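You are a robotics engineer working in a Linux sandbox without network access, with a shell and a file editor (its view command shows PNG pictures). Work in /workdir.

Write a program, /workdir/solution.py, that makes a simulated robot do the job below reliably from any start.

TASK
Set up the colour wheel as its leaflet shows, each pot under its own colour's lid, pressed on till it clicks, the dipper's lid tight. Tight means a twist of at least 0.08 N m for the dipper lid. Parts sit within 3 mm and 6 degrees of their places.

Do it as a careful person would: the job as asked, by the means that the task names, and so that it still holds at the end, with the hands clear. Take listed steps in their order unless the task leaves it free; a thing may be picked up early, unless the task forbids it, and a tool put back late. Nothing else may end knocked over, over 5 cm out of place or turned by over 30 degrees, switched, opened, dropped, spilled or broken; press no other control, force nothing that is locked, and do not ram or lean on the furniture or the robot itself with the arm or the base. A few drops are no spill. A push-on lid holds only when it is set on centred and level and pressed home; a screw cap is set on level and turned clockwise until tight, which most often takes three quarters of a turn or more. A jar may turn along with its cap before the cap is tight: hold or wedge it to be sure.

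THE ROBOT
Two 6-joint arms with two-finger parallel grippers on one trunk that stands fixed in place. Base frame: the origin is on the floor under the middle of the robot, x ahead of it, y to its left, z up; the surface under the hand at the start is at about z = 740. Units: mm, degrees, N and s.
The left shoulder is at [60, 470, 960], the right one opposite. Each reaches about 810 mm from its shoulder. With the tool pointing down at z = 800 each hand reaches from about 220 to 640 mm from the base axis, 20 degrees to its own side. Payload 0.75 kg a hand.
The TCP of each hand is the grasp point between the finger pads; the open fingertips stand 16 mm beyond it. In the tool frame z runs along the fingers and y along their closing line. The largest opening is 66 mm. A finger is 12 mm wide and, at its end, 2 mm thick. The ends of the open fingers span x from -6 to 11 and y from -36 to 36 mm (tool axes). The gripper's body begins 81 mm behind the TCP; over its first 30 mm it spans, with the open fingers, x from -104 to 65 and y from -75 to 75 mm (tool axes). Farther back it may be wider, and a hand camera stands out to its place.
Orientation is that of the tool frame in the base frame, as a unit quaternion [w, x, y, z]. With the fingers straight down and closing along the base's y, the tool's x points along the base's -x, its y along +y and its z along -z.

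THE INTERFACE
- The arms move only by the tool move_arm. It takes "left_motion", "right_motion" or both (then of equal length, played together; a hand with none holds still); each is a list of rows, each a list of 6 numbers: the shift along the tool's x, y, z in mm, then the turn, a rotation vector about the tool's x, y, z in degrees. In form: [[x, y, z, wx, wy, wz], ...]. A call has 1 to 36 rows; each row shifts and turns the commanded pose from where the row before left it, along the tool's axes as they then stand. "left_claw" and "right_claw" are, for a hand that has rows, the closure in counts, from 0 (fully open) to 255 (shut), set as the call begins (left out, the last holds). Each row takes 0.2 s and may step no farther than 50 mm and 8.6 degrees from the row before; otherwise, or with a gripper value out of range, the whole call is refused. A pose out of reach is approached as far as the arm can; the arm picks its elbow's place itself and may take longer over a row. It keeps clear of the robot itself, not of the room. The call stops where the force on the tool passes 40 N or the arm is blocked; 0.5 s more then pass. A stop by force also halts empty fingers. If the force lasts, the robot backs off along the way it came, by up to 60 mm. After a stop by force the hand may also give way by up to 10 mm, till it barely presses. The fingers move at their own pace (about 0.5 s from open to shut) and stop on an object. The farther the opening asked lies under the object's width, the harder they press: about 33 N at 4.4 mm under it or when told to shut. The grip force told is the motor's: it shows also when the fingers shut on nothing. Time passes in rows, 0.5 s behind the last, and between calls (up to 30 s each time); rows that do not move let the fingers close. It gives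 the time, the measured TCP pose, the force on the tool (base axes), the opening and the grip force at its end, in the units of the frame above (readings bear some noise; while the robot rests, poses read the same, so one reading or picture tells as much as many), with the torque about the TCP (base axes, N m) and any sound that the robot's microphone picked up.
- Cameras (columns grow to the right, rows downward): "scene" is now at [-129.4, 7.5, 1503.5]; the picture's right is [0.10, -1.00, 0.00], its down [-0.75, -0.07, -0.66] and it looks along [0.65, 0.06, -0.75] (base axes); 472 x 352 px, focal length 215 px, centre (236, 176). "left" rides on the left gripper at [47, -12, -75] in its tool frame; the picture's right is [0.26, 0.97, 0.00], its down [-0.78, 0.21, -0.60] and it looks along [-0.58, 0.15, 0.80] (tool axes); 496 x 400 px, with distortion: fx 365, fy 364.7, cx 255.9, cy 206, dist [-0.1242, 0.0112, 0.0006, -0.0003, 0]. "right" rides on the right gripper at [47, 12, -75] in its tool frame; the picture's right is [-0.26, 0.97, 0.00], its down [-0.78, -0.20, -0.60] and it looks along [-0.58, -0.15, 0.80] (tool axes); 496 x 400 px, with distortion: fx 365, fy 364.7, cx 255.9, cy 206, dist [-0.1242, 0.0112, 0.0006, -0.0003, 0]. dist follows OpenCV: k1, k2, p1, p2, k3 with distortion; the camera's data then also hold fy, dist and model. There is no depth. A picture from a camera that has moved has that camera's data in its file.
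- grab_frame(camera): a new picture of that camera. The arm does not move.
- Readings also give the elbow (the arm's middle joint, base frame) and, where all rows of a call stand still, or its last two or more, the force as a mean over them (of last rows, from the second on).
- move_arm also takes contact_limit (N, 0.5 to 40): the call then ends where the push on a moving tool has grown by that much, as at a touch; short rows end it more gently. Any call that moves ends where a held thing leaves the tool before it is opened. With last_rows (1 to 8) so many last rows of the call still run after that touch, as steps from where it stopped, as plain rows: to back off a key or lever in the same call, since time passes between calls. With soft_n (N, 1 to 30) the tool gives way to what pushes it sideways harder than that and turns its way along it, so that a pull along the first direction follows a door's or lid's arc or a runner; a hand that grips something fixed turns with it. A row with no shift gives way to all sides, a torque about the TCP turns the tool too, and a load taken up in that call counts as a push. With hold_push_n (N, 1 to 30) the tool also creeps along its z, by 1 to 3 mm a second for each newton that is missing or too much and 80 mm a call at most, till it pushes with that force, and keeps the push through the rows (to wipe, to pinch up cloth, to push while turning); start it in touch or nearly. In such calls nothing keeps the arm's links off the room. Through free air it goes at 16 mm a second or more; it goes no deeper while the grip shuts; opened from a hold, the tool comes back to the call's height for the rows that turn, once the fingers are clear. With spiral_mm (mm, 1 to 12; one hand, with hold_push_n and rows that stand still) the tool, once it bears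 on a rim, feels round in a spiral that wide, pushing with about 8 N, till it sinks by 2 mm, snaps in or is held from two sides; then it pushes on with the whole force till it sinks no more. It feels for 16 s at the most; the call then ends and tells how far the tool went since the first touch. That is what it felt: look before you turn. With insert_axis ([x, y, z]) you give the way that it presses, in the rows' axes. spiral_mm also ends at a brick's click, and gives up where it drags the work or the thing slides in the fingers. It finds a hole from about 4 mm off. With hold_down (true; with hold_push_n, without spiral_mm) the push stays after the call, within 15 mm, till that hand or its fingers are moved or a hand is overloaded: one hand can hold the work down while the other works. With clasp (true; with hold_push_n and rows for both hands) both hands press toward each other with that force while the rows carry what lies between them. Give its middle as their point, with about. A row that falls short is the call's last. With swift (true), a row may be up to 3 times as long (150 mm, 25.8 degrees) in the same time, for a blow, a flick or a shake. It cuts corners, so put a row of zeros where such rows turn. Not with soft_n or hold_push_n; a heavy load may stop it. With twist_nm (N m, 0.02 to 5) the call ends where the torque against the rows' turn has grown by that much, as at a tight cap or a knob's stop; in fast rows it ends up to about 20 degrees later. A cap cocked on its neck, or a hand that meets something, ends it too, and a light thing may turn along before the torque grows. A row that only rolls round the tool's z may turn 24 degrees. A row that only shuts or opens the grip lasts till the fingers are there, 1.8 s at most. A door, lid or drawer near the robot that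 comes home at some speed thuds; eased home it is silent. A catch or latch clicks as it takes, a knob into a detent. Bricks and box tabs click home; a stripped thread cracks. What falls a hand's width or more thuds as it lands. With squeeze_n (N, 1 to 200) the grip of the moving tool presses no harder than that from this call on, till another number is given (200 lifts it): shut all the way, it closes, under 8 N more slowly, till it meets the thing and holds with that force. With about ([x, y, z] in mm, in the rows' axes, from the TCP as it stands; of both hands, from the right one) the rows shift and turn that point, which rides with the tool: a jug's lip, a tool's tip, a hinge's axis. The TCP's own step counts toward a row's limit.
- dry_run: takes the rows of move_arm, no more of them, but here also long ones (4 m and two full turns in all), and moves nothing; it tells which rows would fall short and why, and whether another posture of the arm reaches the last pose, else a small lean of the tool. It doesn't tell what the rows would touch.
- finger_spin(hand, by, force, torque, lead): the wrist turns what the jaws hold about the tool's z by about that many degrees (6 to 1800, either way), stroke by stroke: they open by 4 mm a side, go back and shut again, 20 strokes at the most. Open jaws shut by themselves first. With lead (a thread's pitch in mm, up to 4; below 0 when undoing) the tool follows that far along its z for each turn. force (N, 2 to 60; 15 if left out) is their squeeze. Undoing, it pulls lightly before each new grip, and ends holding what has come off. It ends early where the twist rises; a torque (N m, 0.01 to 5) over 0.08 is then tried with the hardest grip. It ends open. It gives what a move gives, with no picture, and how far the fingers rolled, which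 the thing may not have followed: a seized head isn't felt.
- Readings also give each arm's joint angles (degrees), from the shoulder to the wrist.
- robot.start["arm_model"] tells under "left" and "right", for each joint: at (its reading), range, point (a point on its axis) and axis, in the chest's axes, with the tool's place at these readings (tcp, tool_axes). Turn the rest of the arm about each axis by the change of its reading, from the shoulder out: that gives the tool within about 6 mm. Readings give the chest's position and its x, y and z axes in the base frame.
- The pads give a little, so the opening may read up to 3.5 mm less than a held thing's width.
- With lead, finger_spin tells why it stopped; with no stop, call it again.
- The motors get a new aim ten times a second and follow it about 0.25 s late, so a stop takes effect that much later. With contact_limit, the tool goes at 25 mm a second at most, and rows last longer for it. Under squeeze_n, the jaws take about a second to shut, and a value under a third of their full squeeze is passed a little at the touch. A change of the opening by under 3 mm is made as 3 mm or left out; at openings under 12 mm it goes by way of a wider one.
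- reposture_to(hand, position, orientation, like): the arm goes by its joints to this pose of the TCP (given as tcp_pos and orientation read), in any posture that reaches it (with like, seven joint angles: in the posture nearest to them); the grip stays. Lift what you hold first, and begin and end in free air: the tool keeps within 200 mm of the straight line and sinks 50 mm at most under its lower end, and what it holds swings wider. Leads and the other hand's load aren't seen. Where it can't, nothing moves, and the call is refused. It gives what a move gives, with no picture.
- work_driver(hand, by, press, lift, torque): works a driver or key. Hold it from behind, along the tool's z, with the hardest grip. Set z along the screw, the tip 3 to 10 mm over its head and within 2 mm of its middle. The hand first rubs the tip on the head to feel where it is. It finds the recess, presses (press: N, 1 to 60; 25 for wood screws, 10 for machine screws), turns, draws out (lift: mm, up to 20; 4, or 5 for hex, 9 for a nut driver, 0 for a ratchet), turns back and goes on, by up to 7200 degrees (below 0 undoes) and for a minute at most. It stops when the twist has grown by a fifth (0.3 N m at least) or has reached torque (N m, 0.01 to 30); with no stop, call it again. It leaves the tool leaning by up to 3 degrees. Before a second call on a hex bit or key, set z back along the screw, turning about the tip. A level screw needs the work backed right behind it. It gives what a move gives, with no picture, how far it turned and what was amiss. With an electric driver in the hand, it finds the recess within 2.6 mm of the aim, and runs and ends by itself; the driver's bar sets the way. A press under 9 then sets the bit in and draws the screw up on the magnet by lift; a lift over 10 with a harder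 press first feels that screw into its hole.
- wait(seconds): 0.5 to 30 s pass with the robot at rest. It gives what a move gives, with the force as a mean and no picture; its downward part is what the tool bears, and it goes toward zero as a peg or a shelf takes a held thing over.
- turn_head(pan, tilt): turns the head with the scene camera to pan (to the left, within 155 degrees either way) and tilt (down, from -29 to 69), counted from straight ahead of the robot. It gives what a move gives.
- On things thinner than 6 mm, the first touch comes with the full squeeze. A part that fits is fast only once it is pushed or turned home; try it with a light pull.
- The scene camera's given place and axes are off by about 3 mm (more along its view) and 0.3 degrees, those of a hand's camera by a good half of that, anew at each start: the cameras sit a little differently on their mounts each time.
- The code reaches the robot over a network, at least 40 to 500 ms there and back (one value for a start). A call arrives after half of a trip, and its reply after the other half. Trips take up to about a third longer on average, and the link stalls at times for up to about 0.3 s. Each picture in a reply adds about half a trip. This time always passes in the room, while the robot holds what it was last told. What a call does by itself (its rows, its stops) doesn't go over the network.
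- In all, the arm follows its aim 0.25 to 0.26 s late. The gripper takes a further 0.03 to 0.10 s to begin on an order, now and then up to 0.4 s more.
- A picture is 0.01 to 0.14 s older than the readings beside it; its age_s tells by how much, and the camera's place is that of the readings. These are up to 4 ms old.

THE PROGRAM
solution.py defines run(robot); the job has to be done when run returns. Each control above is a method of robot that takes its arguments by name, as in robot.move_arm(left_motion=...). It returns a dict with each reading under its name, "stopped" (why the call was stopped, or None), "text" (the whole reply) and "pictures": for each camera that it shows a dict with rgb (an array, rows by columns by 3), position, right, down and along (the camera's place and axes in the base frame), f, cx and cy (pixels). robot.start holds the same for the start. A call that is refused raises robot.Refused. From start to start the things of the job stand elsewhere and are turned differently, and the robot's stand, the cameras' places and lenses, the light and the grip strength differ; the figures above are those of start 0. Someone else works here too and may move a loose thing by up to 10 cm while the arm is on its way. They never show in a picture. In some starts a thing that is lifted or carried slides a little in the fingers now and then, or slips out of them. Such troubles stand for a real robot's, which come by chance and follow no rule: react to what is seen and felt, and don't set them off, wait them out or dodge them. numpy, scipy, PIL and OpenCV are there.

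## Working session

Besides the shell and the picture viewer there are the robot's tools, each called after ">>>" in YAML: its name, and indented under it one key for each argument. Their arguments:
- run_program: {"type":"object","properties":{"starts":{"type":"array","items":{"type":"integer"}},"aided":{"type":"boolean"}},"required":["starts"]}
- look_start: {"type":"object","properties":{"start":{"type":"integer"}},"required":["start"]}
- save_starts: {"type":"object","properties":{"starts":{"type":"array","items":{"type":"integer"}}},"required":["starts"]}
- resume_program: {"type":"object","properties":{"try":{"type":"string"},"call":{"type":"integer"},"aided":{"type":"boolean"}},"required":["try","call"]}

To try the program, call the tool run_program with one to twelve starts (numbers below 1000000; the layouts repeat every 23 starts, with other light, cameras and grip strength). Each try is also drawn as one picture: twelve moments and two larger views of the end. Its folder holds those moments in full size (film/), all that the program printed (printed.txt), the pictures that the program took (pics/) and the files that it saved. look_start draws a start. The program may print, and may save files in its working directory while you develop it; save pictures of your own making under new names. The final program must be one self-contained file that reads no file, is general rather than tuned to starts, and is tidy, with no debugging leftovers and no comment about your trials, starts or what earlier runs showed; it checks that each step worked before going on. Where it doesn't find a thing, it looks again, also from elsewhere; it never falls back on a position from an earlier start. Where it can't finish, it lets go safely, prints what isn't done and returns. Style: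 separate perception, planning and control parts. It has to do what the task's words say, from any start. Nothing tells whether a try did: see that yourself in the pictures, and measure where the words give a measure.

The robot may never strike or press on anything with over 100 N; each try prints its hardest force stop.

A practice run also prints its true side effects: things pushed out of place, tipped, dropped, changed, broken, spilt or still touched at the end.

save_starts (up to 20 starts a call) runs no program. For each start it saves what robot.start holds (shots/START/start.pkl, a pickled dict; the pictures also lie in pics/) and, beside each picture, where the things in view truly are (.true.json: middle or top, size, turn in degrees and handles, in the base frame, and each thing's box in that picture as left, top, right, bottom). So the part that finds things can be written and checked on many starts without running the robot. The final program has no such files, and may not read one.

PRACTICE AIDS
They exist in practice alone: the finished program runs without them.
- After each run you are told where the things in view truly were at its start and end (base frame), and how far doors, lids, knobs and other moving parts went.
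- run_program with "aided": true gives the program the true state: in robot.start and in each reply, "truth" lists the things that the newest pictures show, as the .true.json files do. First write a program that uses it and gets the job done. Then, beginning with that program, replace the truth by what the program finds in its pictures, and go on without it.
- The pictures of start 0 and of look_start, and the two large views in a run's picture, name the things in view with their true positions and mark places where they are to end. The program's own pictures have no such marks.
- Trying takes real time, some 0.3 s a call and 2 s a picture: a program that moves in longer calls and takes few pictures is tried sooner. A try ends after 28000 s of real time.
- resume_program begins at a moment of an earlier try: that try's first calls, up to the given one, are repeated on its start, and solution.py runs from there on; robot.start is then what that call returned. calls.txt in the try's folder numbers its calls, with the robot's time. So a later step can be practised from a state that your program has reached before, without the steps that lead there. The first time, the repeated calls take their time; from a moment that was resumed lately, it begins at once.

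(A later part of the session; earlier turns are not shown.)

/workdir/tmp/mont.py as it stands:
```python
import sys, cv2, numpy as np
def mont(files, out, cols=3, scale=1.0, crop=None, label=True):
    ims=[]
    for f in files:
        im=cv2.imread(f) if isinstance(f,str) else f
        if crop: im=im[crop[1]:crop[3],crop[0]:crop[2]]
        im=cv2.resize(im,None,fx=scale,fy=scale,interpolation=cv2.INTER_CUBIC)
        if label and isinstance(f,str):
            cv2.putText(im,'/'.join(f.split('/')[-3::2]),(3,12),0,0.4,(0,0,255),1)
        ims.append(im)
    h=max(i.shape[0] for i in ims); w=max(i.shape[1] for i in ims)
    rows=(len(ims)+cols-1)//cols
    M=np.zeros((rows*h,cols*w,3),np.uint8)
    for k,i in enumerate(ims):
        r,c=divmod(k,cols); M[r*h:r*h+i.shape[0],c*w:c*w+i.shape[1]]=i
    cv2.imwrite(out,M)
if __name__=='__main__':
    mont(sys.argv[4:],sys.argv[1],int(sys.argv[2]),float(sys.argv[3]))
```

View /workdir/tmp/a.png

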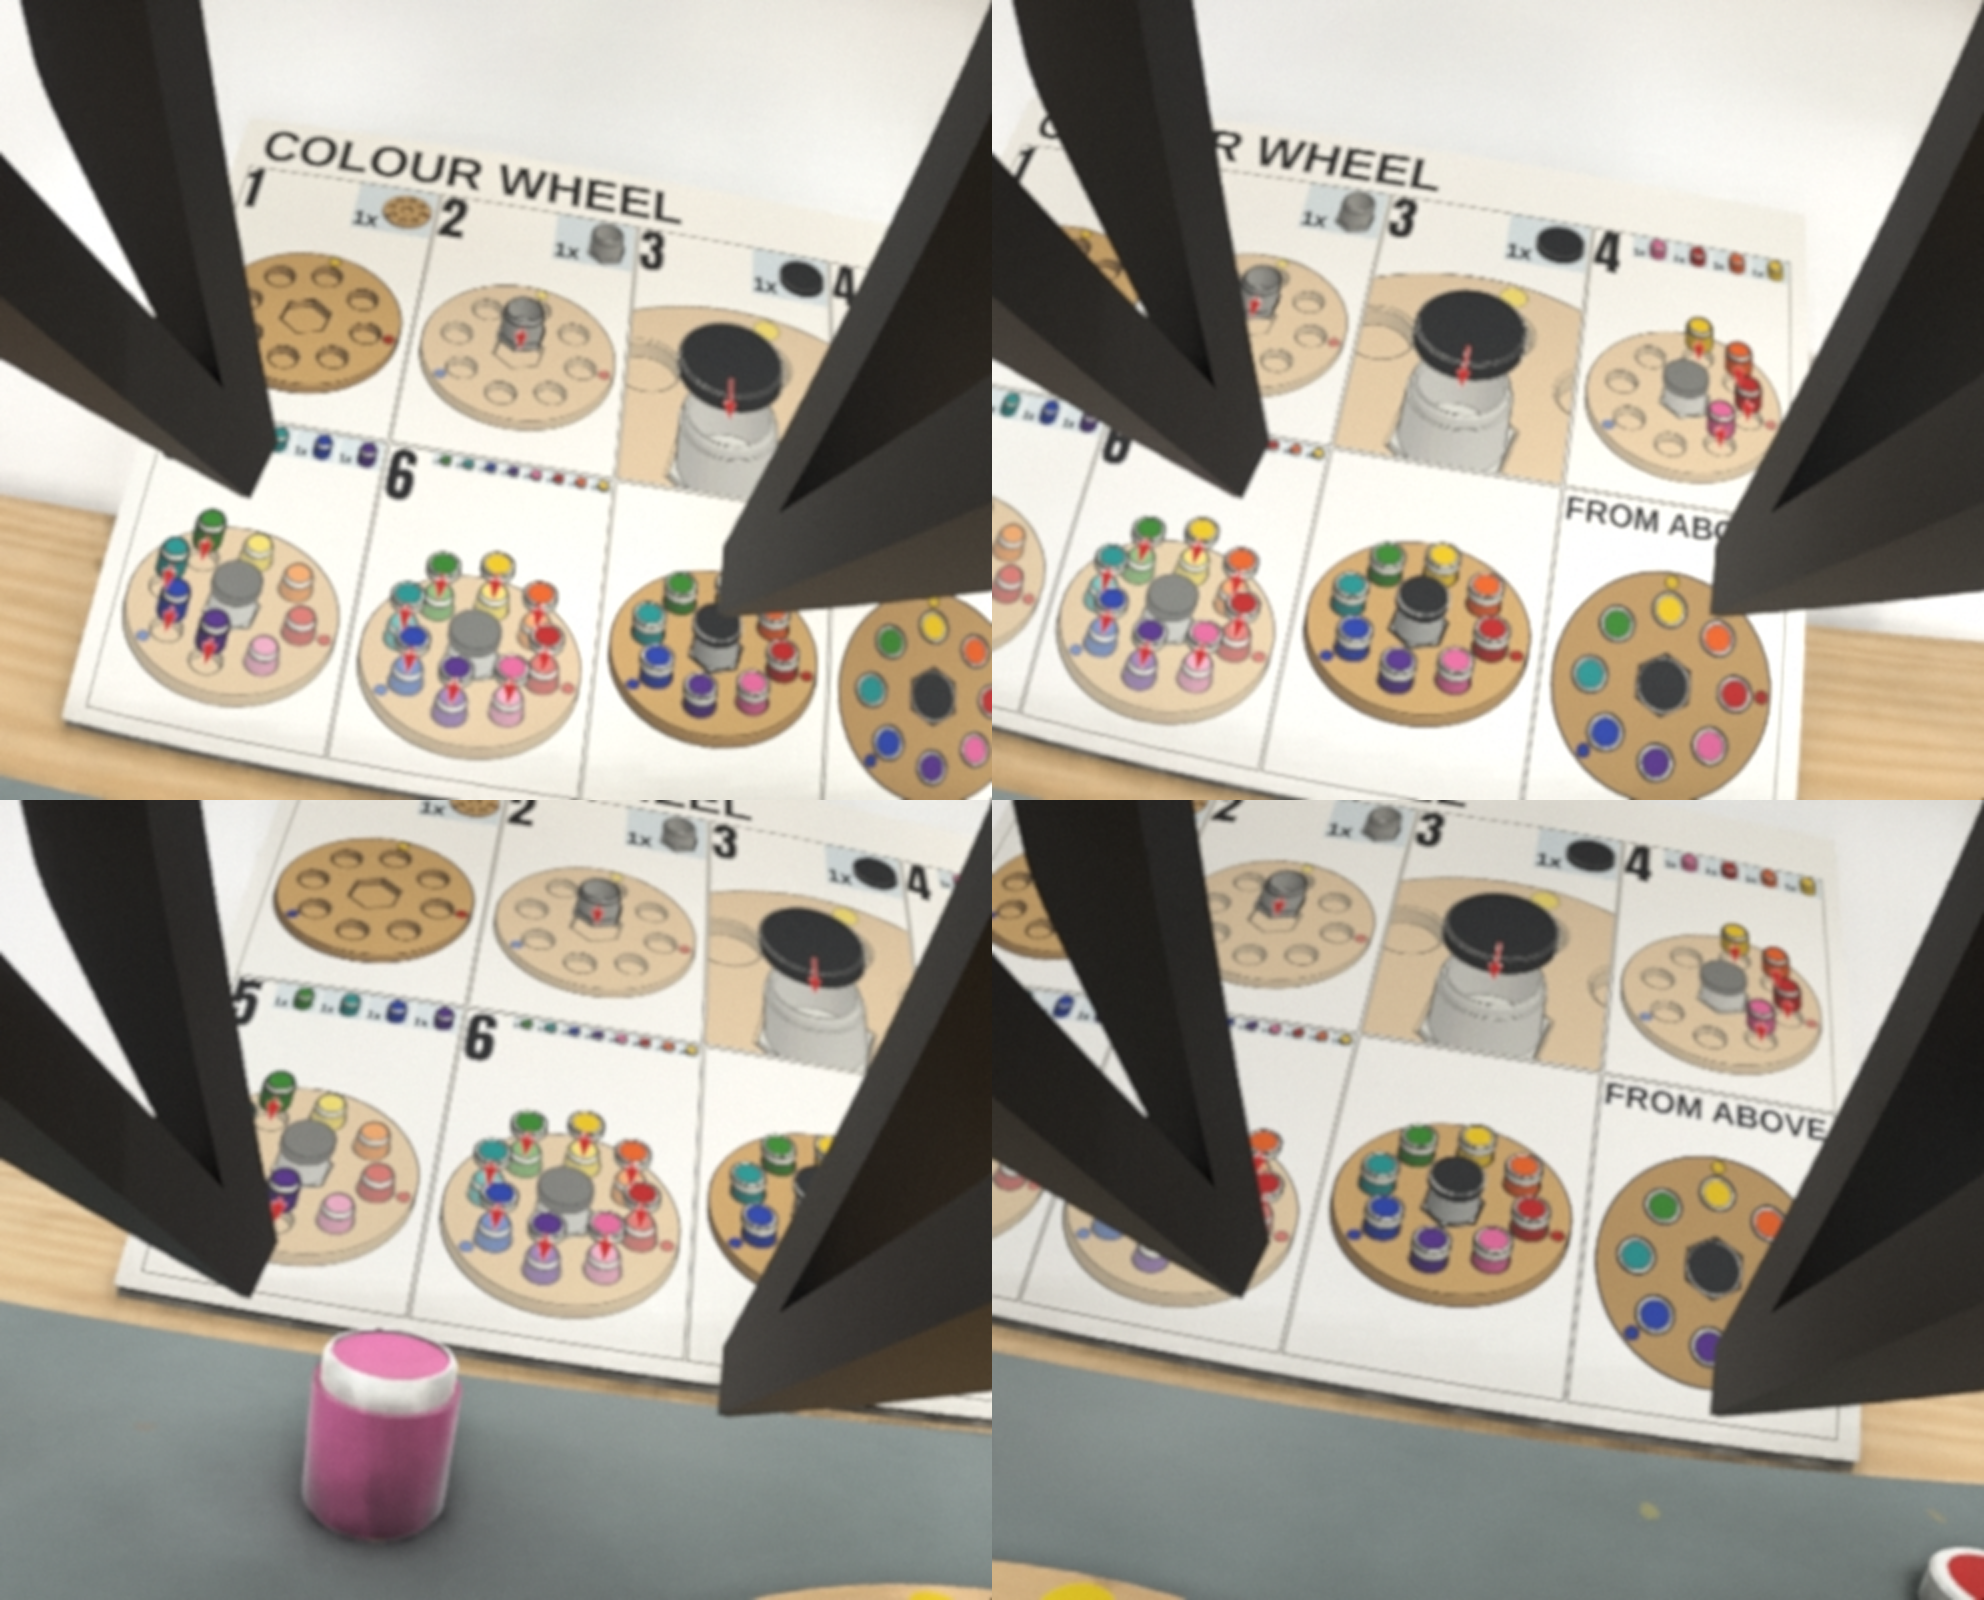

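View /workdir/tmp/b.png

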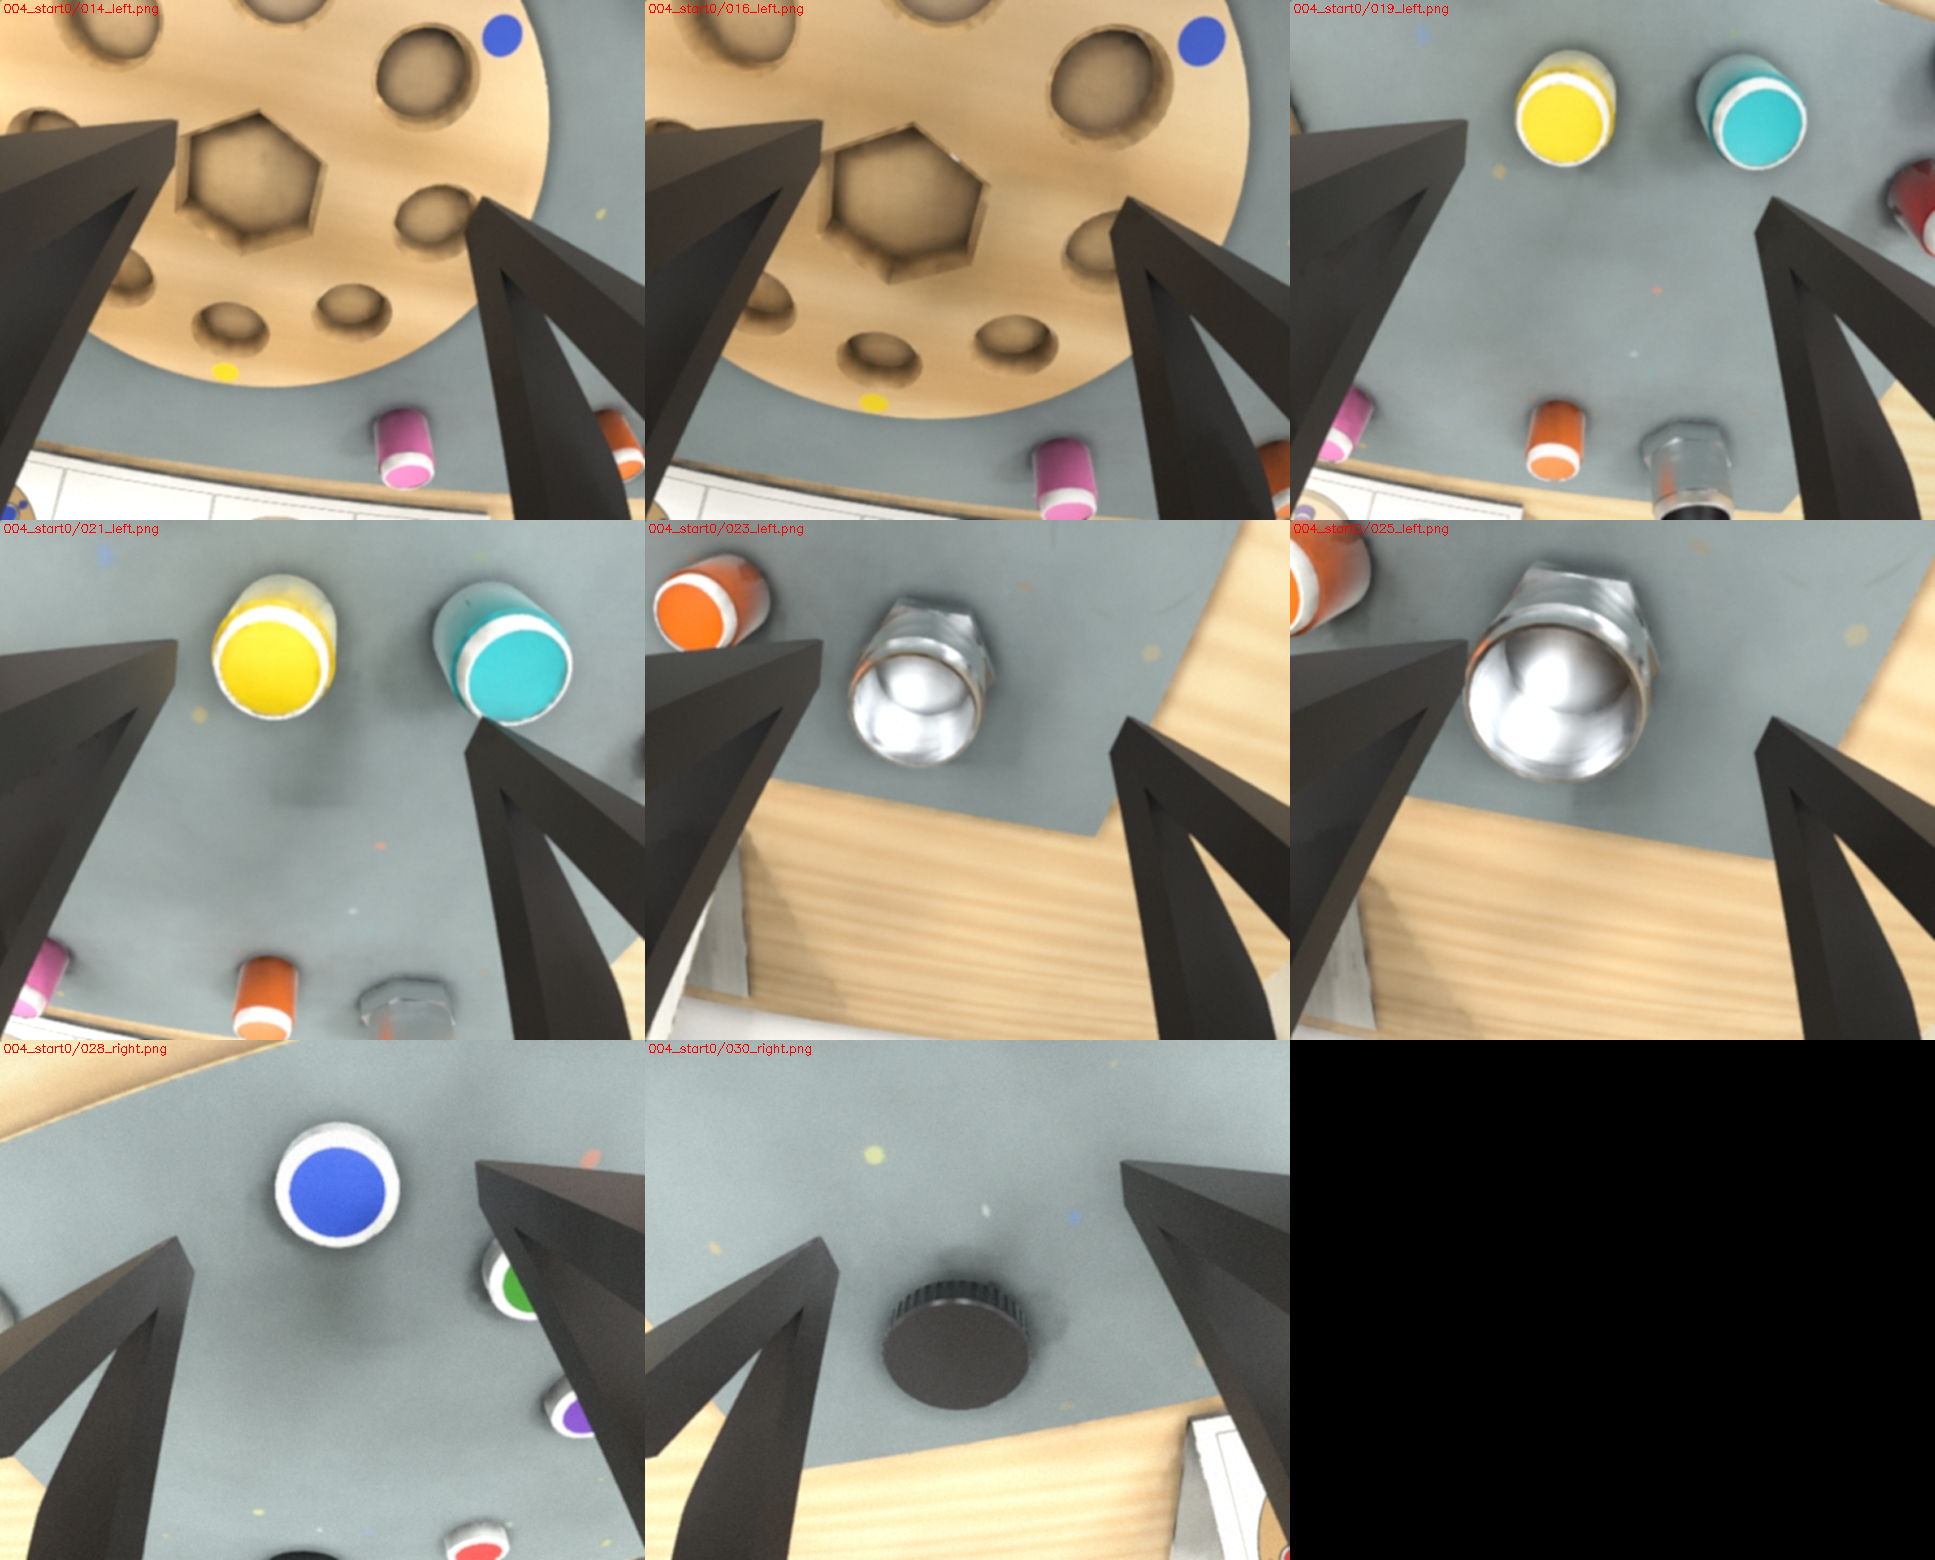

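```bash
cd /workdir; df -h . | tail -1; mkdir -p dev; cat > dev/kin.py <<'E'
import numpy as np, cv2, pickle, time
def rotvec(v): return cv2.Rodrigues(np.asarray(v,float).reshape(3))[0]
def logrot(R):
    from scipy.spatial.transform import Rotation
    return Rotation.from_matrix(R).as_rotvec()
def frame(R,p):
    T=np.eye(4); T[:3,:3]=R; T[:3,3]=p; return T
def inv(T): return frame(T[:3,:3].T,-T[:3,:3].T@T[:3,3])
def ortho(R):
    u,_,v=np.linalg.svd(R); return u@v
def quat(q):
    from scipy.spatial.transform import Rotation
    return Rotation.from_quat([q[1],q[2],q[3],q[0]]).as_matrix()
def pose(r,h): return frame(quat(r[h+'_orientation']),r[h+'_tcp_pos'])
DOWN=np.diag([-1.,1,-1])
def attitude(yaw,pitch): return rotvec([0,0,np.radians(yaw)])@rotvec([0,-np.radians(pitch),0])@DOWN
class Chain:
    def __init__(s,start,h):
        m=start['arm_model'][h]
        s.idx=[i for i,(a,b) in enumerate(m['range']) if b>a]
        c=np.array([0,0,960.])
        s.at=np.radians(np.array(m['at'])[s.idx]); s.lim=np.radians(np.array(m['range'])[s.idx])
        s.pts=np.array(m['point'])[s.idx]+c
        a=np.array(m['axis'])[s.idx]; s.ax=a/np.linalg.norm(a,axis=1)[:,None]
        s.T0=frame(ortho(np.array(m['tool_axes']).T),np.array(m['tcp'])+c)
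        s.shoulder=s.pts[1]
    def fk(s,q,jac=False):
        R=np.eye(3);t=np.zeros(3);A=[];P=[]
        for a,p,d in zip(s.ax,s.pts,q-s.at):
            A.append(R@a);P.append(R@p+t)
            Rj=rotvec(a*d); t=R@(p-Rj@p)+t; R=R@Rj
        T=frame(R,t)@s.T0
        if not jac: return T
        A=np.array(A);P=np.array(P)
        return T,np.vstack([np.cross(A,T[:3,3]-P).T,A.T]),P,A
    def ik(s,T,q):
        q=q.copy(); W=np.array([1,1,1,200,200,200.])
        for i in range(60):
            F,J,_,_=s.fk(q,True)
            e=np.r_[T[:3,3]-F[:3,3],logrot(T[:3,:3]@F[:3,:3].T)]*W
            if np.linalg.norm(e)<1e-3: return q
            J=J*W[:,None]
            d=np.linalg.solve(J.T@J+4*np.eye(6),J.T@e)
            q+=d*min(1,0.3/np.abs(d).max())
            q[2]=max(q[2],np.radians(12))
        return None
def rows(T0,T1,step=30,ang=7,n=None):
    rv=logrot(T0[:3,:3].T@T1[:3,:3]); d=T1[:3,3]-T0[:3,3]
    if n is None: n=int(max(1,np.ceil(np.linalg.norm(d)/step),np.ceil(np.degrees(np.linalg.norm(rv))/ang)))
    out=[];R=T0[:3,:3]
    for i in range(n):
        out.append([float(x) for x in np.r_[R.T@d/n,np.degrees(rv)/n]]); R=R@rotvec(rv/n)
    return out
E
cat > solution.py <<'E'
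import sys; sys.path.insert(0,'/workdir/dev')
from kin import *
def run(robot):
    log=[]; rng=np.random.default_rng(1)
    H=('left','right')
    ch={h:Chain(robot.start,h) for h in H}
    cmd={h:pose(robot.start,h) for h in H}
    qc={h:ch[h].at.copy() for h in H}
    def go(h,T,tag,pic=False,still=0,**k):
        q=ch[h].ik(T,qc[h])
        if q is None or q[2]<np.radians(25): return False
        r=robot.move_arm(**{h+'_motion':rows(cmd[h],T)+[[0.]*6]*still},**k); cmd[h]=T; qc[h]=q
        e=dict(h=h,T=T,q=q,r={a:b for a,b in r.items() if a not in('truth','pictures')},tag=tag)
        if pic:
            g=robot.grab_frame(camera=h); e['pic']=g['pictures'][h]; e['truth']=g.get('truth')
        log.append(e); return True
    disc=np.array([t['centre'] for t in robot.start['truth'] if 'disc' in t['name']][0])
    for h,sg in (('left',1),('right',-1)):
        o=H[1-H.index(h)]
        go(o,frame(attitude(sg*20,0),[330,-sg*380,960]),'park')
        sh=ch[h].shoulder
        n=0
        while n<36:
            p=disc+np.r_[rng.uniform(-130,30),sg*rng.uniform(-30,130),rng.uniform(75,170)]
            az=np.degrees(np.arctan2(*(p-sh)[1::-1]))
            az2=np.degrees(np.arctan2(*(disc-p)[1::-1]))
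            yaw=az+rng.uniform(-40,40)
            if np.linalg.norm((disc-p)[:2])>50 and abs((yaw-az2+180)%360-180)>30: continue
            T=frame(attitude(yaw,rng.uniform(0,30)),p)
            if go(h,T,'view',True,still=2): n+=1
        p=disc+[-50,sg*50,90]; az=np.degrees(np.arctan2(*(p-sh)[1::-1]))
        go(h,frame(attitude(az,30),p),'base',True,still=2)
        for j in range(6):
            for sgn in (1,-1,-1,1):
                for k in range(3 if j!=1 and j!=2 else 5):
                    q=qc[h].copy(); q[j]+=sgn*np.radians(0.3)
                    go(h,ch[h].fk(q),f'j{j}',pic=(k==2),still=2)
    pickle.dump(dict(start=robot.start,log=log),open('log.pkl','wb'))
E
```

```text
/dev/vda        252G  1.4G   80G   2% /
```

>>> run_program:
  starts: [1]
  aided: true

```text
start 1: the program ran to its end; ended at 390 s after 374 calls; force stops 0; side effects: none; picture: runs/005_start1/film.png
truly, at the start (base frame, mm): colour wheel disc middle [510.0, 10.0, 760.0], turned -90.0 degrees; yellow paint pot middle [380.0, 12.0, 757.0], turned -96.0 degrees; orange paint pot middle [651.0, 188.0, 769.0], turned -71.0 degrees; red paint pot middle [448.0, 196.0, 769.0], turned 104.0 degrees; pink paint pot middle [569.0, 226.0, 769.0], turned -90.0 degrees; purple paint pot middle [354.0, 272.0, 757.0], turned 89.0 degrees; blue paint pot middle [440.0, 277.0, 769.0], turned -152.0 degrees; teal paint pot middle [506.0, 218.0, 769.0], turned 82.0 degrees; green paint pot middle [444.0, 347.0, 769.0], turned 143.0 degrees; water dipper middle [623.0, 329.0, 777.0], turned 30.0 degrees; yellow pot lid middle [504.0, -269.0, 757.0], turned 128.0 degrees; orange pot lid middle [374.0, -303.0, 745.0], turned 36.0 degrees; red pot lid middle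 [654.0, -165.0, 757.0], turned 63.0 degrees; pink pot lid middle [472.0, -154.0, 757.0], turned 1.0 degrees; purple pot lid middle [560.0, -129.0, 757.0], turned 7.0 degrees; blue pot lid middle [433.0, -206.0, 757.0], turned -90.0 degrees
truly, at the end (base frame, mm): colour wheel disc middle [510.0, 10.0, 760.0], turned -90.0 degrees; yellow paint pot middle [380.0, 12.0, 757.0], turned -96.0 degrees; orange paint pot middle [651.0, 188.0, 769.0], turned -71.0 degrees; red paint pot middle [448.0, 196.0, 769.0], turned 104.0 degrees; pink paint pot middle [569.0, 226.0, 769.0], turned -90.0 degrees; purple paint pot middle [354.0, 272.0, 757.0], turned 89.0 degrees; blue paint pot middle [440.0, 277.0, 769.0], turned -152.0 degrees; teal paint pot middle [506.0, 218.0, 769.0], turned 82.0 degrees; green paint pot middle [444.0, 347.0, 769.0], turned 143.0 degrees; water dipper middle [623.0, 329.0, 777.0], turned 30.0 degrees; yellow pot lid middle [504.0, -269.0, 757.0], turned 128.0 degrees; orange pot lid middle [374.0, -303.0, 745.0], turned 36.0 degrees; red pot lid middle [654.0, -165.0, 757.0], turned 63.0 degrees; pink pot lid middle [472.0, -154.0, 757.0], turned 1.0 degrees; purple pot lid middle [560.0, -129.0, 757.0], turned 7.0 degrees; blue pot lid middle [433.0, -206.0, 757.0], turned -90.0 degrees
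```

```bash
cd /workdir; python3 -c "import matplotlib" ; cat > tmp/an1.py <<'E'
import sys; sys.path.insert(0,'dev')
from kin import *
np.set_printoptions(precision=2,suppress=True,linewidth=200)
L=pickle.load(open('runs/005_start1/log.pkl','rb'))
ch={h:Chain(L['start'],h) for h in('left','right')}
prev={}
for e in L['log']:
    h=e['h']; c=ch[h]
    qm=np.array(e['r'][h+'_joint angles'])[c.idx]; qc=np.degrees(e['q'])
    T=pose(e['r'],h); F=c.fk(np.radians(qm))
    if h=='left' and h in prev and (e['tag'] in('j0','j1','j2','j4')or e['tag']=='view'): print(h[0],e['tag'],'dq',qc-prev[h],'err',qm-qc,'f',np.array(e['r'][h+'_force']), 'fk',np.linalg.norm((F-T)[:3,3]).round(1) )
    prev[h]=qc
E
python3 tmp/an1.py
```

```text
l view dq [  0.07 -30.33  45.07   2.43 -30.08 -27.62] err [-0.01  1.06 -0.26 -0.06  0.33  0.27] f [ 3.5 -3.6 -1.5] fk 0.7
l view dq [-14.48   9.02 -12.02  22.25   7.13 -47.34] err [ 0.17 -0.26  0.46  0.49  0.11  0.01] f [-3.2  3.5  0.1] fk 0.5
l view dq [  4.47   4.39 -10.91   2.64   9.24  -9.64] err [-0.2  -0.15 -0.04 -0.25  0.47  0.35] f [-4.3  3.4  1.2] fk 0.4
l view dq [ -3.21  18.86 -27.18  -2.02  14.62  -7.31] err [ 0.22 -0.01  0.04  0.27  0.15  0.36] f [-6.5  5.  -0.5] fk 0.6
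l view dq [ -1.36 -15.83  29.45  -3.72 -16.92  16.39] err [ 0.38  1.22 -0.31  0.29  0.17 -0.63] f [ 5.9 -4.3 -1.3] fk 0.7
l view dq [  1.71  16.25 -35.83   3.48  21.78 -13.64] err [-0.13  0.67 -1.38 -0.19  0.99  0.8 ] f [-6.7  5.4 -0.2] fk 0.7
l view dq [  7.81 -15.58  33.74 -14.99  -5.11  72.03] err [-0.34  1.45 -0.82  0.1   0.2  -0.33] f [ 5.3 -4.1 -2.2] fk 0.7
l view dq [ -1.98  18.23 -34.83   7.2   -1.55 -45.2 ] err [ 0.34  0.21 -0.49 -0.2   0.66  0.27] f [-7.1  7.1 -0.5] fk 0.2
l view dq [ -1.01 -24.48  45.38  -5.48  -3.13  -2.08] err [ 0.44  1.2  -0.37  0.08 -0.11  0.05] f [ 3.9 -4.1 -1.5] fk 0.4
l view dq [  0.28  -1.71  -5.2    5.9   -0.47 -14.56] err [ 0.17  1.21  0.13 -0.02  0.26  0.31] f [-0.2  0.3 -2.6] fk 0.3
l view dq [  2.76  -0.91   9.46 -12.37 -23.93  46.56] err [-0.3   0.72 -0.63  0.25  0.7  -0.55] f [ 2.1 -2.8 -0.4] fk 0.3
l view dq [ -2.76  19.92 -35.02  18.1   17.37 -41.59] err [ 0.36  0.09 -0.12  0.15  0.23  0.34] f [-4.8  6.2  0.1] fk 0.9
l view dq [  5.47   7.22 -17.34 -16.04  27.81  66.44] err [-0.31  0.57 -1.18  0.08  0.81 -0.4 ] f [-2.2  3.2  1. ] fk 0.1
l view dq [ -9.59 -26.15  46.46  10.45 -37.56 -53.34] err [ 0.08  1.22 -0.44  0.33  0.27  0.04] f [ 4.5 -3.6 -0.9] fk 0.7
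l view dq [ 11.5   28.03 -44.84 -11.68  22.45  33.13] err [-0.12  0.49 -1.    0.21  0.73 -0.68] f [-5.8  7.5  0.1] fk 0.5
l view dq [ -6.24 -26.9   49.23   4.74 -10.19 -15.63] err [ 0.21  1.19 -0.43  0.28  0.01  0.05] f [ 3.1 -5.5 -1.3] fk 0.5
l view dq [ 11.75  -1.46   1.62 -28.24 -13.76  60.23] err [-0.23  0.15  0.55  0.02 -0.33 -0.18] f [-0.9  2.9 -1.1] fk 0.2
l view dq [ -17.59   15.68  -35.08   36.98   27.59 -103.22] err [ 0.25 -0.32  0.53  0.24 -0.32  0.14] f [-7.5  4.6 -1.2] fk 0.5
l view dq [ 13.36  -5.48  12.25 -14.19  -4.97  76.53] err [-0.31  1.15 -0.42  0.23 -0.25 -0.49] f [ 4.8 -4.9 -1.2] fk 0.4
l view dq [  0.36  -6.35  20.36  -0.02 -24.05 -19.01] err [-0.16  1.31 -0.47 -0.36  0.1   0.72] f [ 3.4 -5.6 -1.9] fk 0.4
l view dq [  0.73 -12.98   8.24 -10.43   7.79  31.41] err [-0.29  0.89 -0.31  0.08 -0.08 -0.29] f [ 3.6 -4.2 -0.4] fk 0.2
l view dq [-11.55  31.23 -38.26  39.39   1.55 -98.46] err [ 0.26 -0.34  0.65  0.19 -0.14  0.07] f [-5.9  4.6  0.1] fk 0.3
l view dq [  4.84 -18.09  26.11 -29.43 -16.25  62.88] err [-0.38  1.25 -0.47  0.42  0.02 -0.32] f [ 4.8 -3.5 -2.5] fk 0.7
l view dq [ -5.24   0.01   3.98  10.26   8.19 -24.14] err [ 0.35  0.84 -0.54  0.06 -0.07  0.33] f [ 3.2 -2.9 -1.6] fk 0.7
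l view dq [  9.94  16.51 -36.72 -17.69  22.07  56.51] err [-0.19  0.24 -0.62  0.35  0.86 -0.58] f [-4.6  6.6  0.1] fk 0.8
l view dq [-12.8  -18.26  37.61  26.89 -27.32 -72.84] err [ 0.31  1.19 -0.44  0.26 -0.03  0.36] f [ 3.6 -3.1 -2.7] fk 0.6
l view dq [  9.26  20.54 -39.87 -13.29  26.25  28.65] err [-0.15  0.06 -0.16  0.15  0.32 -0.09] f [-5.3  6.7 -0.1] fk 0.4
l view dq [-0.8  -7.82 14.35 -3.74  1.52 25.23] err [ 0.25  1.28 -0.12  0.29 -0.3  -0.22] f [ 5.6 -5.4 -2.1] fk 0.5
l view dq [  0.58  12.26 -31.22   3.59  25.47 -24.79] err [-0.33  0.42 -1.    0.1   0.73  0.46] f [-6.8  7.2  0.2] fk 0.2
l view dq [  3.4   -1.62   3.79 -14.14 -25.12  31.84] err [-0.23  0.75 -1.09  0.24  1.05 -0.58] f [-3.6  5.4 -0.5] fk 0.5
l view dq [ -3.74  -4.29  12.92  16.09  -3.45 -37.7 ] err [ 0.41  1.84 -1.22 -0.05  0.3   0.52] f [ 5.3 -5.6 -1.4] fk 0.6
l view dq [ -3.16 -16.7   34.9    2.91 -15.11  -9.82] err [ 0.37  1.14 -0.11  0.04 -0.19  0.45] f [ 3.6 -5.7 -1.8] fk 0.5
l view dq [  4.35   7.99 -25.01 -21.7    7.85  51.53] err [-0.38 -0.14  0.2   0.44  0.26 -0.48] f [-4.2  6.  -0.1] fk 0.6
l view dq [  2.02  -3.56  12.18  15.47   8.95 -25.66] err [-0.2   1.41 -1.08 -0.04  0.31  0.38] f [ 4.  -4.7 -0.8] fk 0.5
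l view dq [  4.96  -1.16  -6.53 -12.48   0.9   35.32] err [-0.25  1.28  0.25  0.15 -0.09 -0.15] f [ 0.6  0.8 -2. ] fk 0.6
l j0 dq [ 0.3 -0.   0.   0.  -0.  -0. ] err [-0.11  0.62 -0.4   0.01  0.13  0.23] f [ 2.5 -1.5  0. ] fk 0.5
l j0 dq [ 0.3 -0.   0.   0.  -0.  -0. ] err [-0.41  0.52 -0.3   0.21  0.03  0.23] f [ 2.2 -2.5  0.1] fk 0.8
l j0 dq [ 0.3 -0.   0.   0.  -0.  -0. ] err [-0.31  0.52 -0.2   0.11 -0.07  0.23] f [ 1.7 -1.7  0.3] fk 0.6
l j0 dq [-0.3 -0.   0.  -0.  -0.   0. ] err [-0.01  0.52 -0.2   0.61 -0.07 -0.37] f [ 2.3 -1.2 -0.9] fk 0.7
l j0 dq [-0.3 -0.   0.  -0.  -0.   0. ] err [ 0.29  0.52 -0.2  -0.09  0.43  0.13] f [0.5 0.6 0. ] fk 0.4
l j0 dq [-0.3 -0.   0.  -0.  -0.   0. ] err [ 0.39  0.52 -0.2   0.21  0.43  0.03] f [-1.1  0.2 -0.9] fk 0.4
l j0 dq [-0.3 -0.   0.  -0.  -0.   0. ] err [ 0.49  0.52 -0.2  -0.19  0.23  0.03] f [ 1.7 -0.3 -0.7] fk 0.3
l j0 dq [-0.3 -0.   0.  -0.  -0.   0. ] err [ 0.49  0.52 -0.2  -0.19  0.23  0.13] f [ 0.5 -1.  -0.2] fk 0.1
l j0 dq [-0.3 -0.   0.  -0.  -0.   0. ] err [ 0.39  0.52 -0.2   0.01  0.33  0.13] f [ 0.2 -1.5 -0.3] fk 0.4
l j0 dq [ 0.3 -0.   0.   0.  -0.  -0. ] err [ 0.09  0.52 -0.2   0.11  0.33  0.13] f [-1.5 -0.2 -0.6] fk 0.4
l j0 dq [ 0.3 -0.   0.   0.  -0.  -0. ] err [-0.21  0.52 -0.2   0.01  0.43  0.13] f [ 0.9 -0.4 -0.7] fk 0.6
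l j0 dq [ 0.3 -0.   0.   0.  -0.  -0. ] err [-0.41  0.52 -0.2   0.21  0.43  0.13] f [-0.8  0.8  0.1] fk 0.2
l j1 dq [ 0.   0.3  0.  -0.  -0.   0. ] err [-0.31  0.22 -0.2   0.21  0.13  0.13] f [0.5 0.  0.3] fk 0.6
l j1 dq [ 0.   0.3  0.  -0.  -0.   0. ] err [-0.31 -0.08 -0.2   0.01 -0.07  0.23] f [-0.1  0.1  1.8] fk 0.5
l j1 dq [ 0.   0.3  0.  -0.  -0.   0. ] err [-0.21 -0.28 -0.2   0.01  0.03  0.13] f [-1.1  0.1  1.6] fk 0.7
l j1 dq [ 0.   0.3  0.  -0.  -0.   0. ] err [-0.21 -0.18 -0.2   0.01  0.03  0.13] f [-0.8  0.8  1.7] fk 0.5
l j1 dq [ 0.   0.3  0.  -0.  -0.   0. ] err [-0.21 -0.18 -0.2   0.01  0.23  0.13] f [-2.5  2.8  0.9] fk 0.2
l j1 dq [ 0.  -0.3  0.  -0.  -0.   0. ] err [-0.21  0.12 -0.2   0.31  0.03 -0.17] f [ 1.3 -1.4  0.7] fk 0.2
l j1 dq [ 0.  -0.3  0.  -0.  -0.   0. ] err [-0.21  0.42 -0.2   0.41  0.13 -0.17] f [ 0.9 -0.3  0.1] fk 0.4
l j1 dq [ 0.  -0.3  0.  -0.  -0.   0. ] err [-0.21  0.72 -0.2  -0.39  0.23  0.43] f [ 2.9 -1.1 -0.9] fk 0.3
l j1 dq [ 0.  -0.3  0.  -0.  -0.   0. ] err [-0.21  1.02 -0.2  -0.49  0.53  0.53] f [ 0.7 -0.7 -1.1] fk 0.7
l j1 dq [ 0.  -0.3  0.  -0.  -0.   0. ] err [-0.21  1.22 -0.2   0.41  0.13 -0.17] f [ 2.1 -2.9 -2.4] fk 0.9
l j1 dq [ 0.  -0.3  0.  -0.  -0.   0. ] err [-0.11  1.32 -0.2   0.01 -0.07  0.03] f [ 3.5 -2.5 -2.5] fk 0.6
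l j1 dq [ 0.  -0.3  0.  -0.  -0.   0. ] err [-0.11  1.42 -0.2  -0.09  0.43  0.13] f [ 1.3 -0.4 -3. ] fk 0.4
l j1 dq [ 0.  -0.3  0.  -0.  -0.   0. ] err [-0.11  1.32 -0.2  -0.39  0.33  0.33] f [ 2.6 -2.3 -2.7] fk 0.8
l j1 dq [ 0.  -0.3  0.  -0.  -0.   0. ] err [-0.11  1.32 -0.2  -0.09  0.53  0.33] f [ 1.4 -1.3 -3.8] fk 0.2
l j1 dq [ 0.  -0.3  0.  -0.  -0.   0. ] err [-0.11  1.32 -0.2   0.01  0.33  0.13] f [ 3.2 -1.5 -2.8] fk 0.4
l j1 dq [ 0.   0.3  0.  -0.  -0.   0. ] err [-0.11  0.92 -0.2   0.01  0.13  0.13] f [ 2.  -2.8 -1.7] fk 0.2
l j1 dq [ 0.   0.3  0.  -0.  -0.   0. ] err [-0.11  0.62 -0.2  -0.09  0.23  0.13] f [ 1.  -0.1 -1. ] fk 0.1
l j1 dq [ 0.   0.3  0.  -0.  -0.   0. ] err [-0.11  0.32 -0.2  -0.09 -0.07  0.13] f [ 1.8 -1.6 -0.6] fk 0.3
l j1 dq [ 0.   0.3  0.  -0.  -0.   0. ] err [-0.11  0.02 -0.1   0.01  0.23  0.13] f [-0.1  0.6  1.3] fk 0.3
l j1 dq [ 0.   0.3  0.  -0.  -0.   0. ] err [-0.11 -0.28 -0.1   0.11 -0.17  0.13] f [-0.1 -0.7  1.3] fk 0.5
l j2 dq [ 0.  -0.   0.3 -0.  -0.   0. ] err [-0.11 -0.18 -0.4  -0.19 -0.07  0.33] f [ 0.5 -0.2  1.6] fk 0.5
l j2 dq [ 0.  -0.   0.3 -0.  -0.   0. ] err [-0.11 -0.18 -0.6   0.11  0.13  0.33] f [ 1.  -0.5  0.6] fk 0.4
l j2 dq [ 0.  -0.   0.3 -0.  -0.   0. ] err [-0.11 -0.18 -0.3   0.11  0.03  0.13] f [0.4 0.1 0.6] fk 0.7
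l j2 dq [ 0.  -0.   0.3 -0.  -0.   0. ] err [-0.11 -0.18 -0.3  -0.19  0.03  0.23] f [ 1.3 -0.7  1. ] fk 0.4
l j2 dq [ 0.  -0.   0.3 -0.  -0.   0. ] err [-0.11 -0.18 -0.5   0.21  0.33  0.23] f [-0.9  1.1  1.3] fk 0.9
l j2 dq [ 0.  -0.  -0.3 -0.  -0.   0. ] err [-0.11 -0.18 -0.2   0.21  0.23  0.03] f [-0.6  0.7  0.9] fk 1.1
l j2 dq [ 0.  -0.  -0.3 -0.  -0.   0. ] err [-0.01 -0.08  0.1   0.21 -0.07  0.03] f [-0.5  0.4  1.4] fk 0.7
l j2 dq [ 0.  -0.  -0.3 -0.  -0.   0. ] err [-0.01 -0.08  0.4   0.21  0.13  0.03] f [-2.8  2.9  0.3] fk 0.7
l j2 dq [ 0.  -0.  -0.3 -0.  -0.   0. ] err [-0.01 -0.08  0.1   0.21  0.33  0.03] f [-3.6  3.3  1.2] fk 0.4
l j2 dq [ 0.  -0.  -0.3 -0.  -0.   0. ] err [-0.01 -0.08  0.1   0.21  0.33  0.03] f [-3.8  3.   0.2] fk 0.3
l j2 dq [ 0.  -0.  -0.3 -0.  -0.   0. ] err [-0.01 -0.08  0.2   0.21  0.33  0.03] f [-3.   3.7 -0.4] fk 0.7
l j2 dq [ 0.  -0.  -0.3 -0.  -0.   0. ] err [-0.01 -0.08  0.1  -0.29  0.33  0.33] f [-2.4  2.6  1.2] fk 0.3
l j2 dq [ 0.  -0.  -0.3 -0.  -0.   0. ] err [-0.01 -0.08  0.1  -0.29  0.53  0.23] f [-2.1  3.   1.2] fk 0.4
l j2 dq [ 0.  -0.  -0.3 -0.  -0.   0. ] err [-0.01 -0.08  0.3   0.31  0.23  0.23] f [-3.4  2.7  0.4] fk 0.5
l j2 dq [ 0.  -0.  -0.3 -0.  -0.   0. ] err [-0.01  0.02  0.2   0.31  0.33  0.13] f [-3.9  3.1  0. ] fk 0.4
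l j2 dq [ 0.  -0.   0.3 -0.  -0.   0. ] err [-0.01  0.02 -0.1  -0.09  0.13  0.03] f [-1.1  1.6  0.6] fk 0.6
l j2 dq [ 0.  -0.   0.3 -0.  -0.   0. ] err [-0.01  0.02 -0.4   0.11  0.13  0.03] f [ 0.6 -0.5  1.1] fk 0.3
l j2 dq [ 0.  -0.   0.3 -0.  -0.   0. ] err [-0.01  0.02 -0.4  -0.09  0.43  0.03] f [-0.9  0.4  0.6] fk 0.6
l j2 dq [ 0.  -0.   0.3 -0.  -0.   0. ] err [-0.01  0.02 -0.6  -0.19  0.13  0.13] f [0.4 0.  1.9] fk 0.5
l j2 dq [ 0.  -0.   0.3 -0.  -0.   0. ] err [-0.01  0.02 -0.5  -0.39  0.13  0.23] f [0.7 1.5 0.9] fk 0.4
l j4 dq [ 0.  -0.   0.  -0.   0.3  0. ] err [-0.01  0.12 -0.3   0.21 -0.17 -0.37] f [ 1.3 -0.7  0.2] fk 0.8
l j4 dq [ 0.  -0.   0.  -0.   0.3  0. ] err [-0.01  0.12 -0.3   0.11  0.13 -0.07] f [-1.1  1.   0.1] fk 0.8
l j4 dq [ 0.  -0.   0.  -0.   0.3  0. ] err [-0.01  0.12 -0.2   0.31  0.03 -0.07] f [-1.1  0.   1. ] fk 0.5
l j4 dq [-0.  -0.   0.   0.  -0.3 -0. ] err [-0.01  0.12 -0.2   0.01  0.33 -0.07] f [0.  1.  0.1] fk 0.5
l j4 dq [-0.  -0.   0.   0.  -0.3 -0. ] err [-0.01  0.12 -0.3   0.01  0.43 -0.07] f [-0.6  1.5  0.1] fk 1.0
l j4 dq [-0.  -0.   0.   0.  -0.3 -0. ] err [-0.01  0.22 -0.3   0.01  0.63 -0.07] f [-0.9  1.5  1. ] fk 0.5
l j4 dq [-0.  -0.   0.   0.  -0.3 -0. ] err [-0.01  0.22 -0.3   0.71  0.33 -0.27] f [ 0.  -0.3  0.6] fk 0.5
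l j4 dq [-0.  -0.   0.   0.  -0.3 -0. ] err [-0.01  0.22 -0.3   0.01  0.43  0.13] f [ 0.3 -0.6  0.4] fk 0.5
l j4 dq [-0.  -0.   0.   0.  -0.3 -0. ] err [-0.01  0.22 -0.3   0.11  0.73  0.13] f [-2.1  1.6  0.7] fk 0.5
l j4 dq [ 0.  -0.   0.  -0.   0.3  0. ] err [-0.01  0.22 -0.3   0.11  0.13  0.13] f [ 0.6 -1.2  0.1] fk 0.5
l j4 dq [ 0.  -0.   0.  -0.   0.3  0. ] err [-0.01  0.22 -0.1   0.11 -0.37  0.13] f [ 1.6 -1.5  1.5] fk 0.8
l j4 dq [ 0.  -0.   0.  -0.   0.3  0. ] err [-0.01  0.22 -0.1  -0.09  0.23  0.23] f [-1.9  2.   0.7] fk 0.7Traceback (most recent call last):
  File "<string>", line 1, in <module>
    import matplotlib
ModuleNotFoundError: No module named 'matplotlib'
```

```bash
cd /workdir; cat > tmp/an2.py <<'E'
import sys; sys.path.insert(0,'dev'); sys.path.insert(0,'tmp')
from kin import *
from mont import mont
L=pickle.load(open('runs/005_start1/log.pkl','rb'))
V=[e for e in L['log'] if e['tag']=='view']
print(len(V), {k:v for k,v in V[0]['pic'].items() if k!='rgb'})
mont([e['pic']['rgb'][:,:,::-1].copy() for e in V[0:6]+V[36:42]],'tmp/a.png',4,1)
mont([V[1]['pic']['rgb'][:,:,::-1].copy()],'tmp/b.png',1,3)
E
python3 tmp/an2.py
```

```text
72 {'position': array([403.1,  25.5, 909.5]), 'right': array([-0.0898,  0.9938, -0.0651]), 'down': array([0.6214, 0.107 , 0.7761]), 'along': array([ 0.7783,  0.0292, -0.6273]), 'f': 365.0, 'cx': 255.9, 'cy': 206.0, 'fy': 364.7, 'dist': array([-0.1242,  0.0112,  0.0006, -0.0003,  0.    ]), 'model': 'radial', 'age_s': 0.017}
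```

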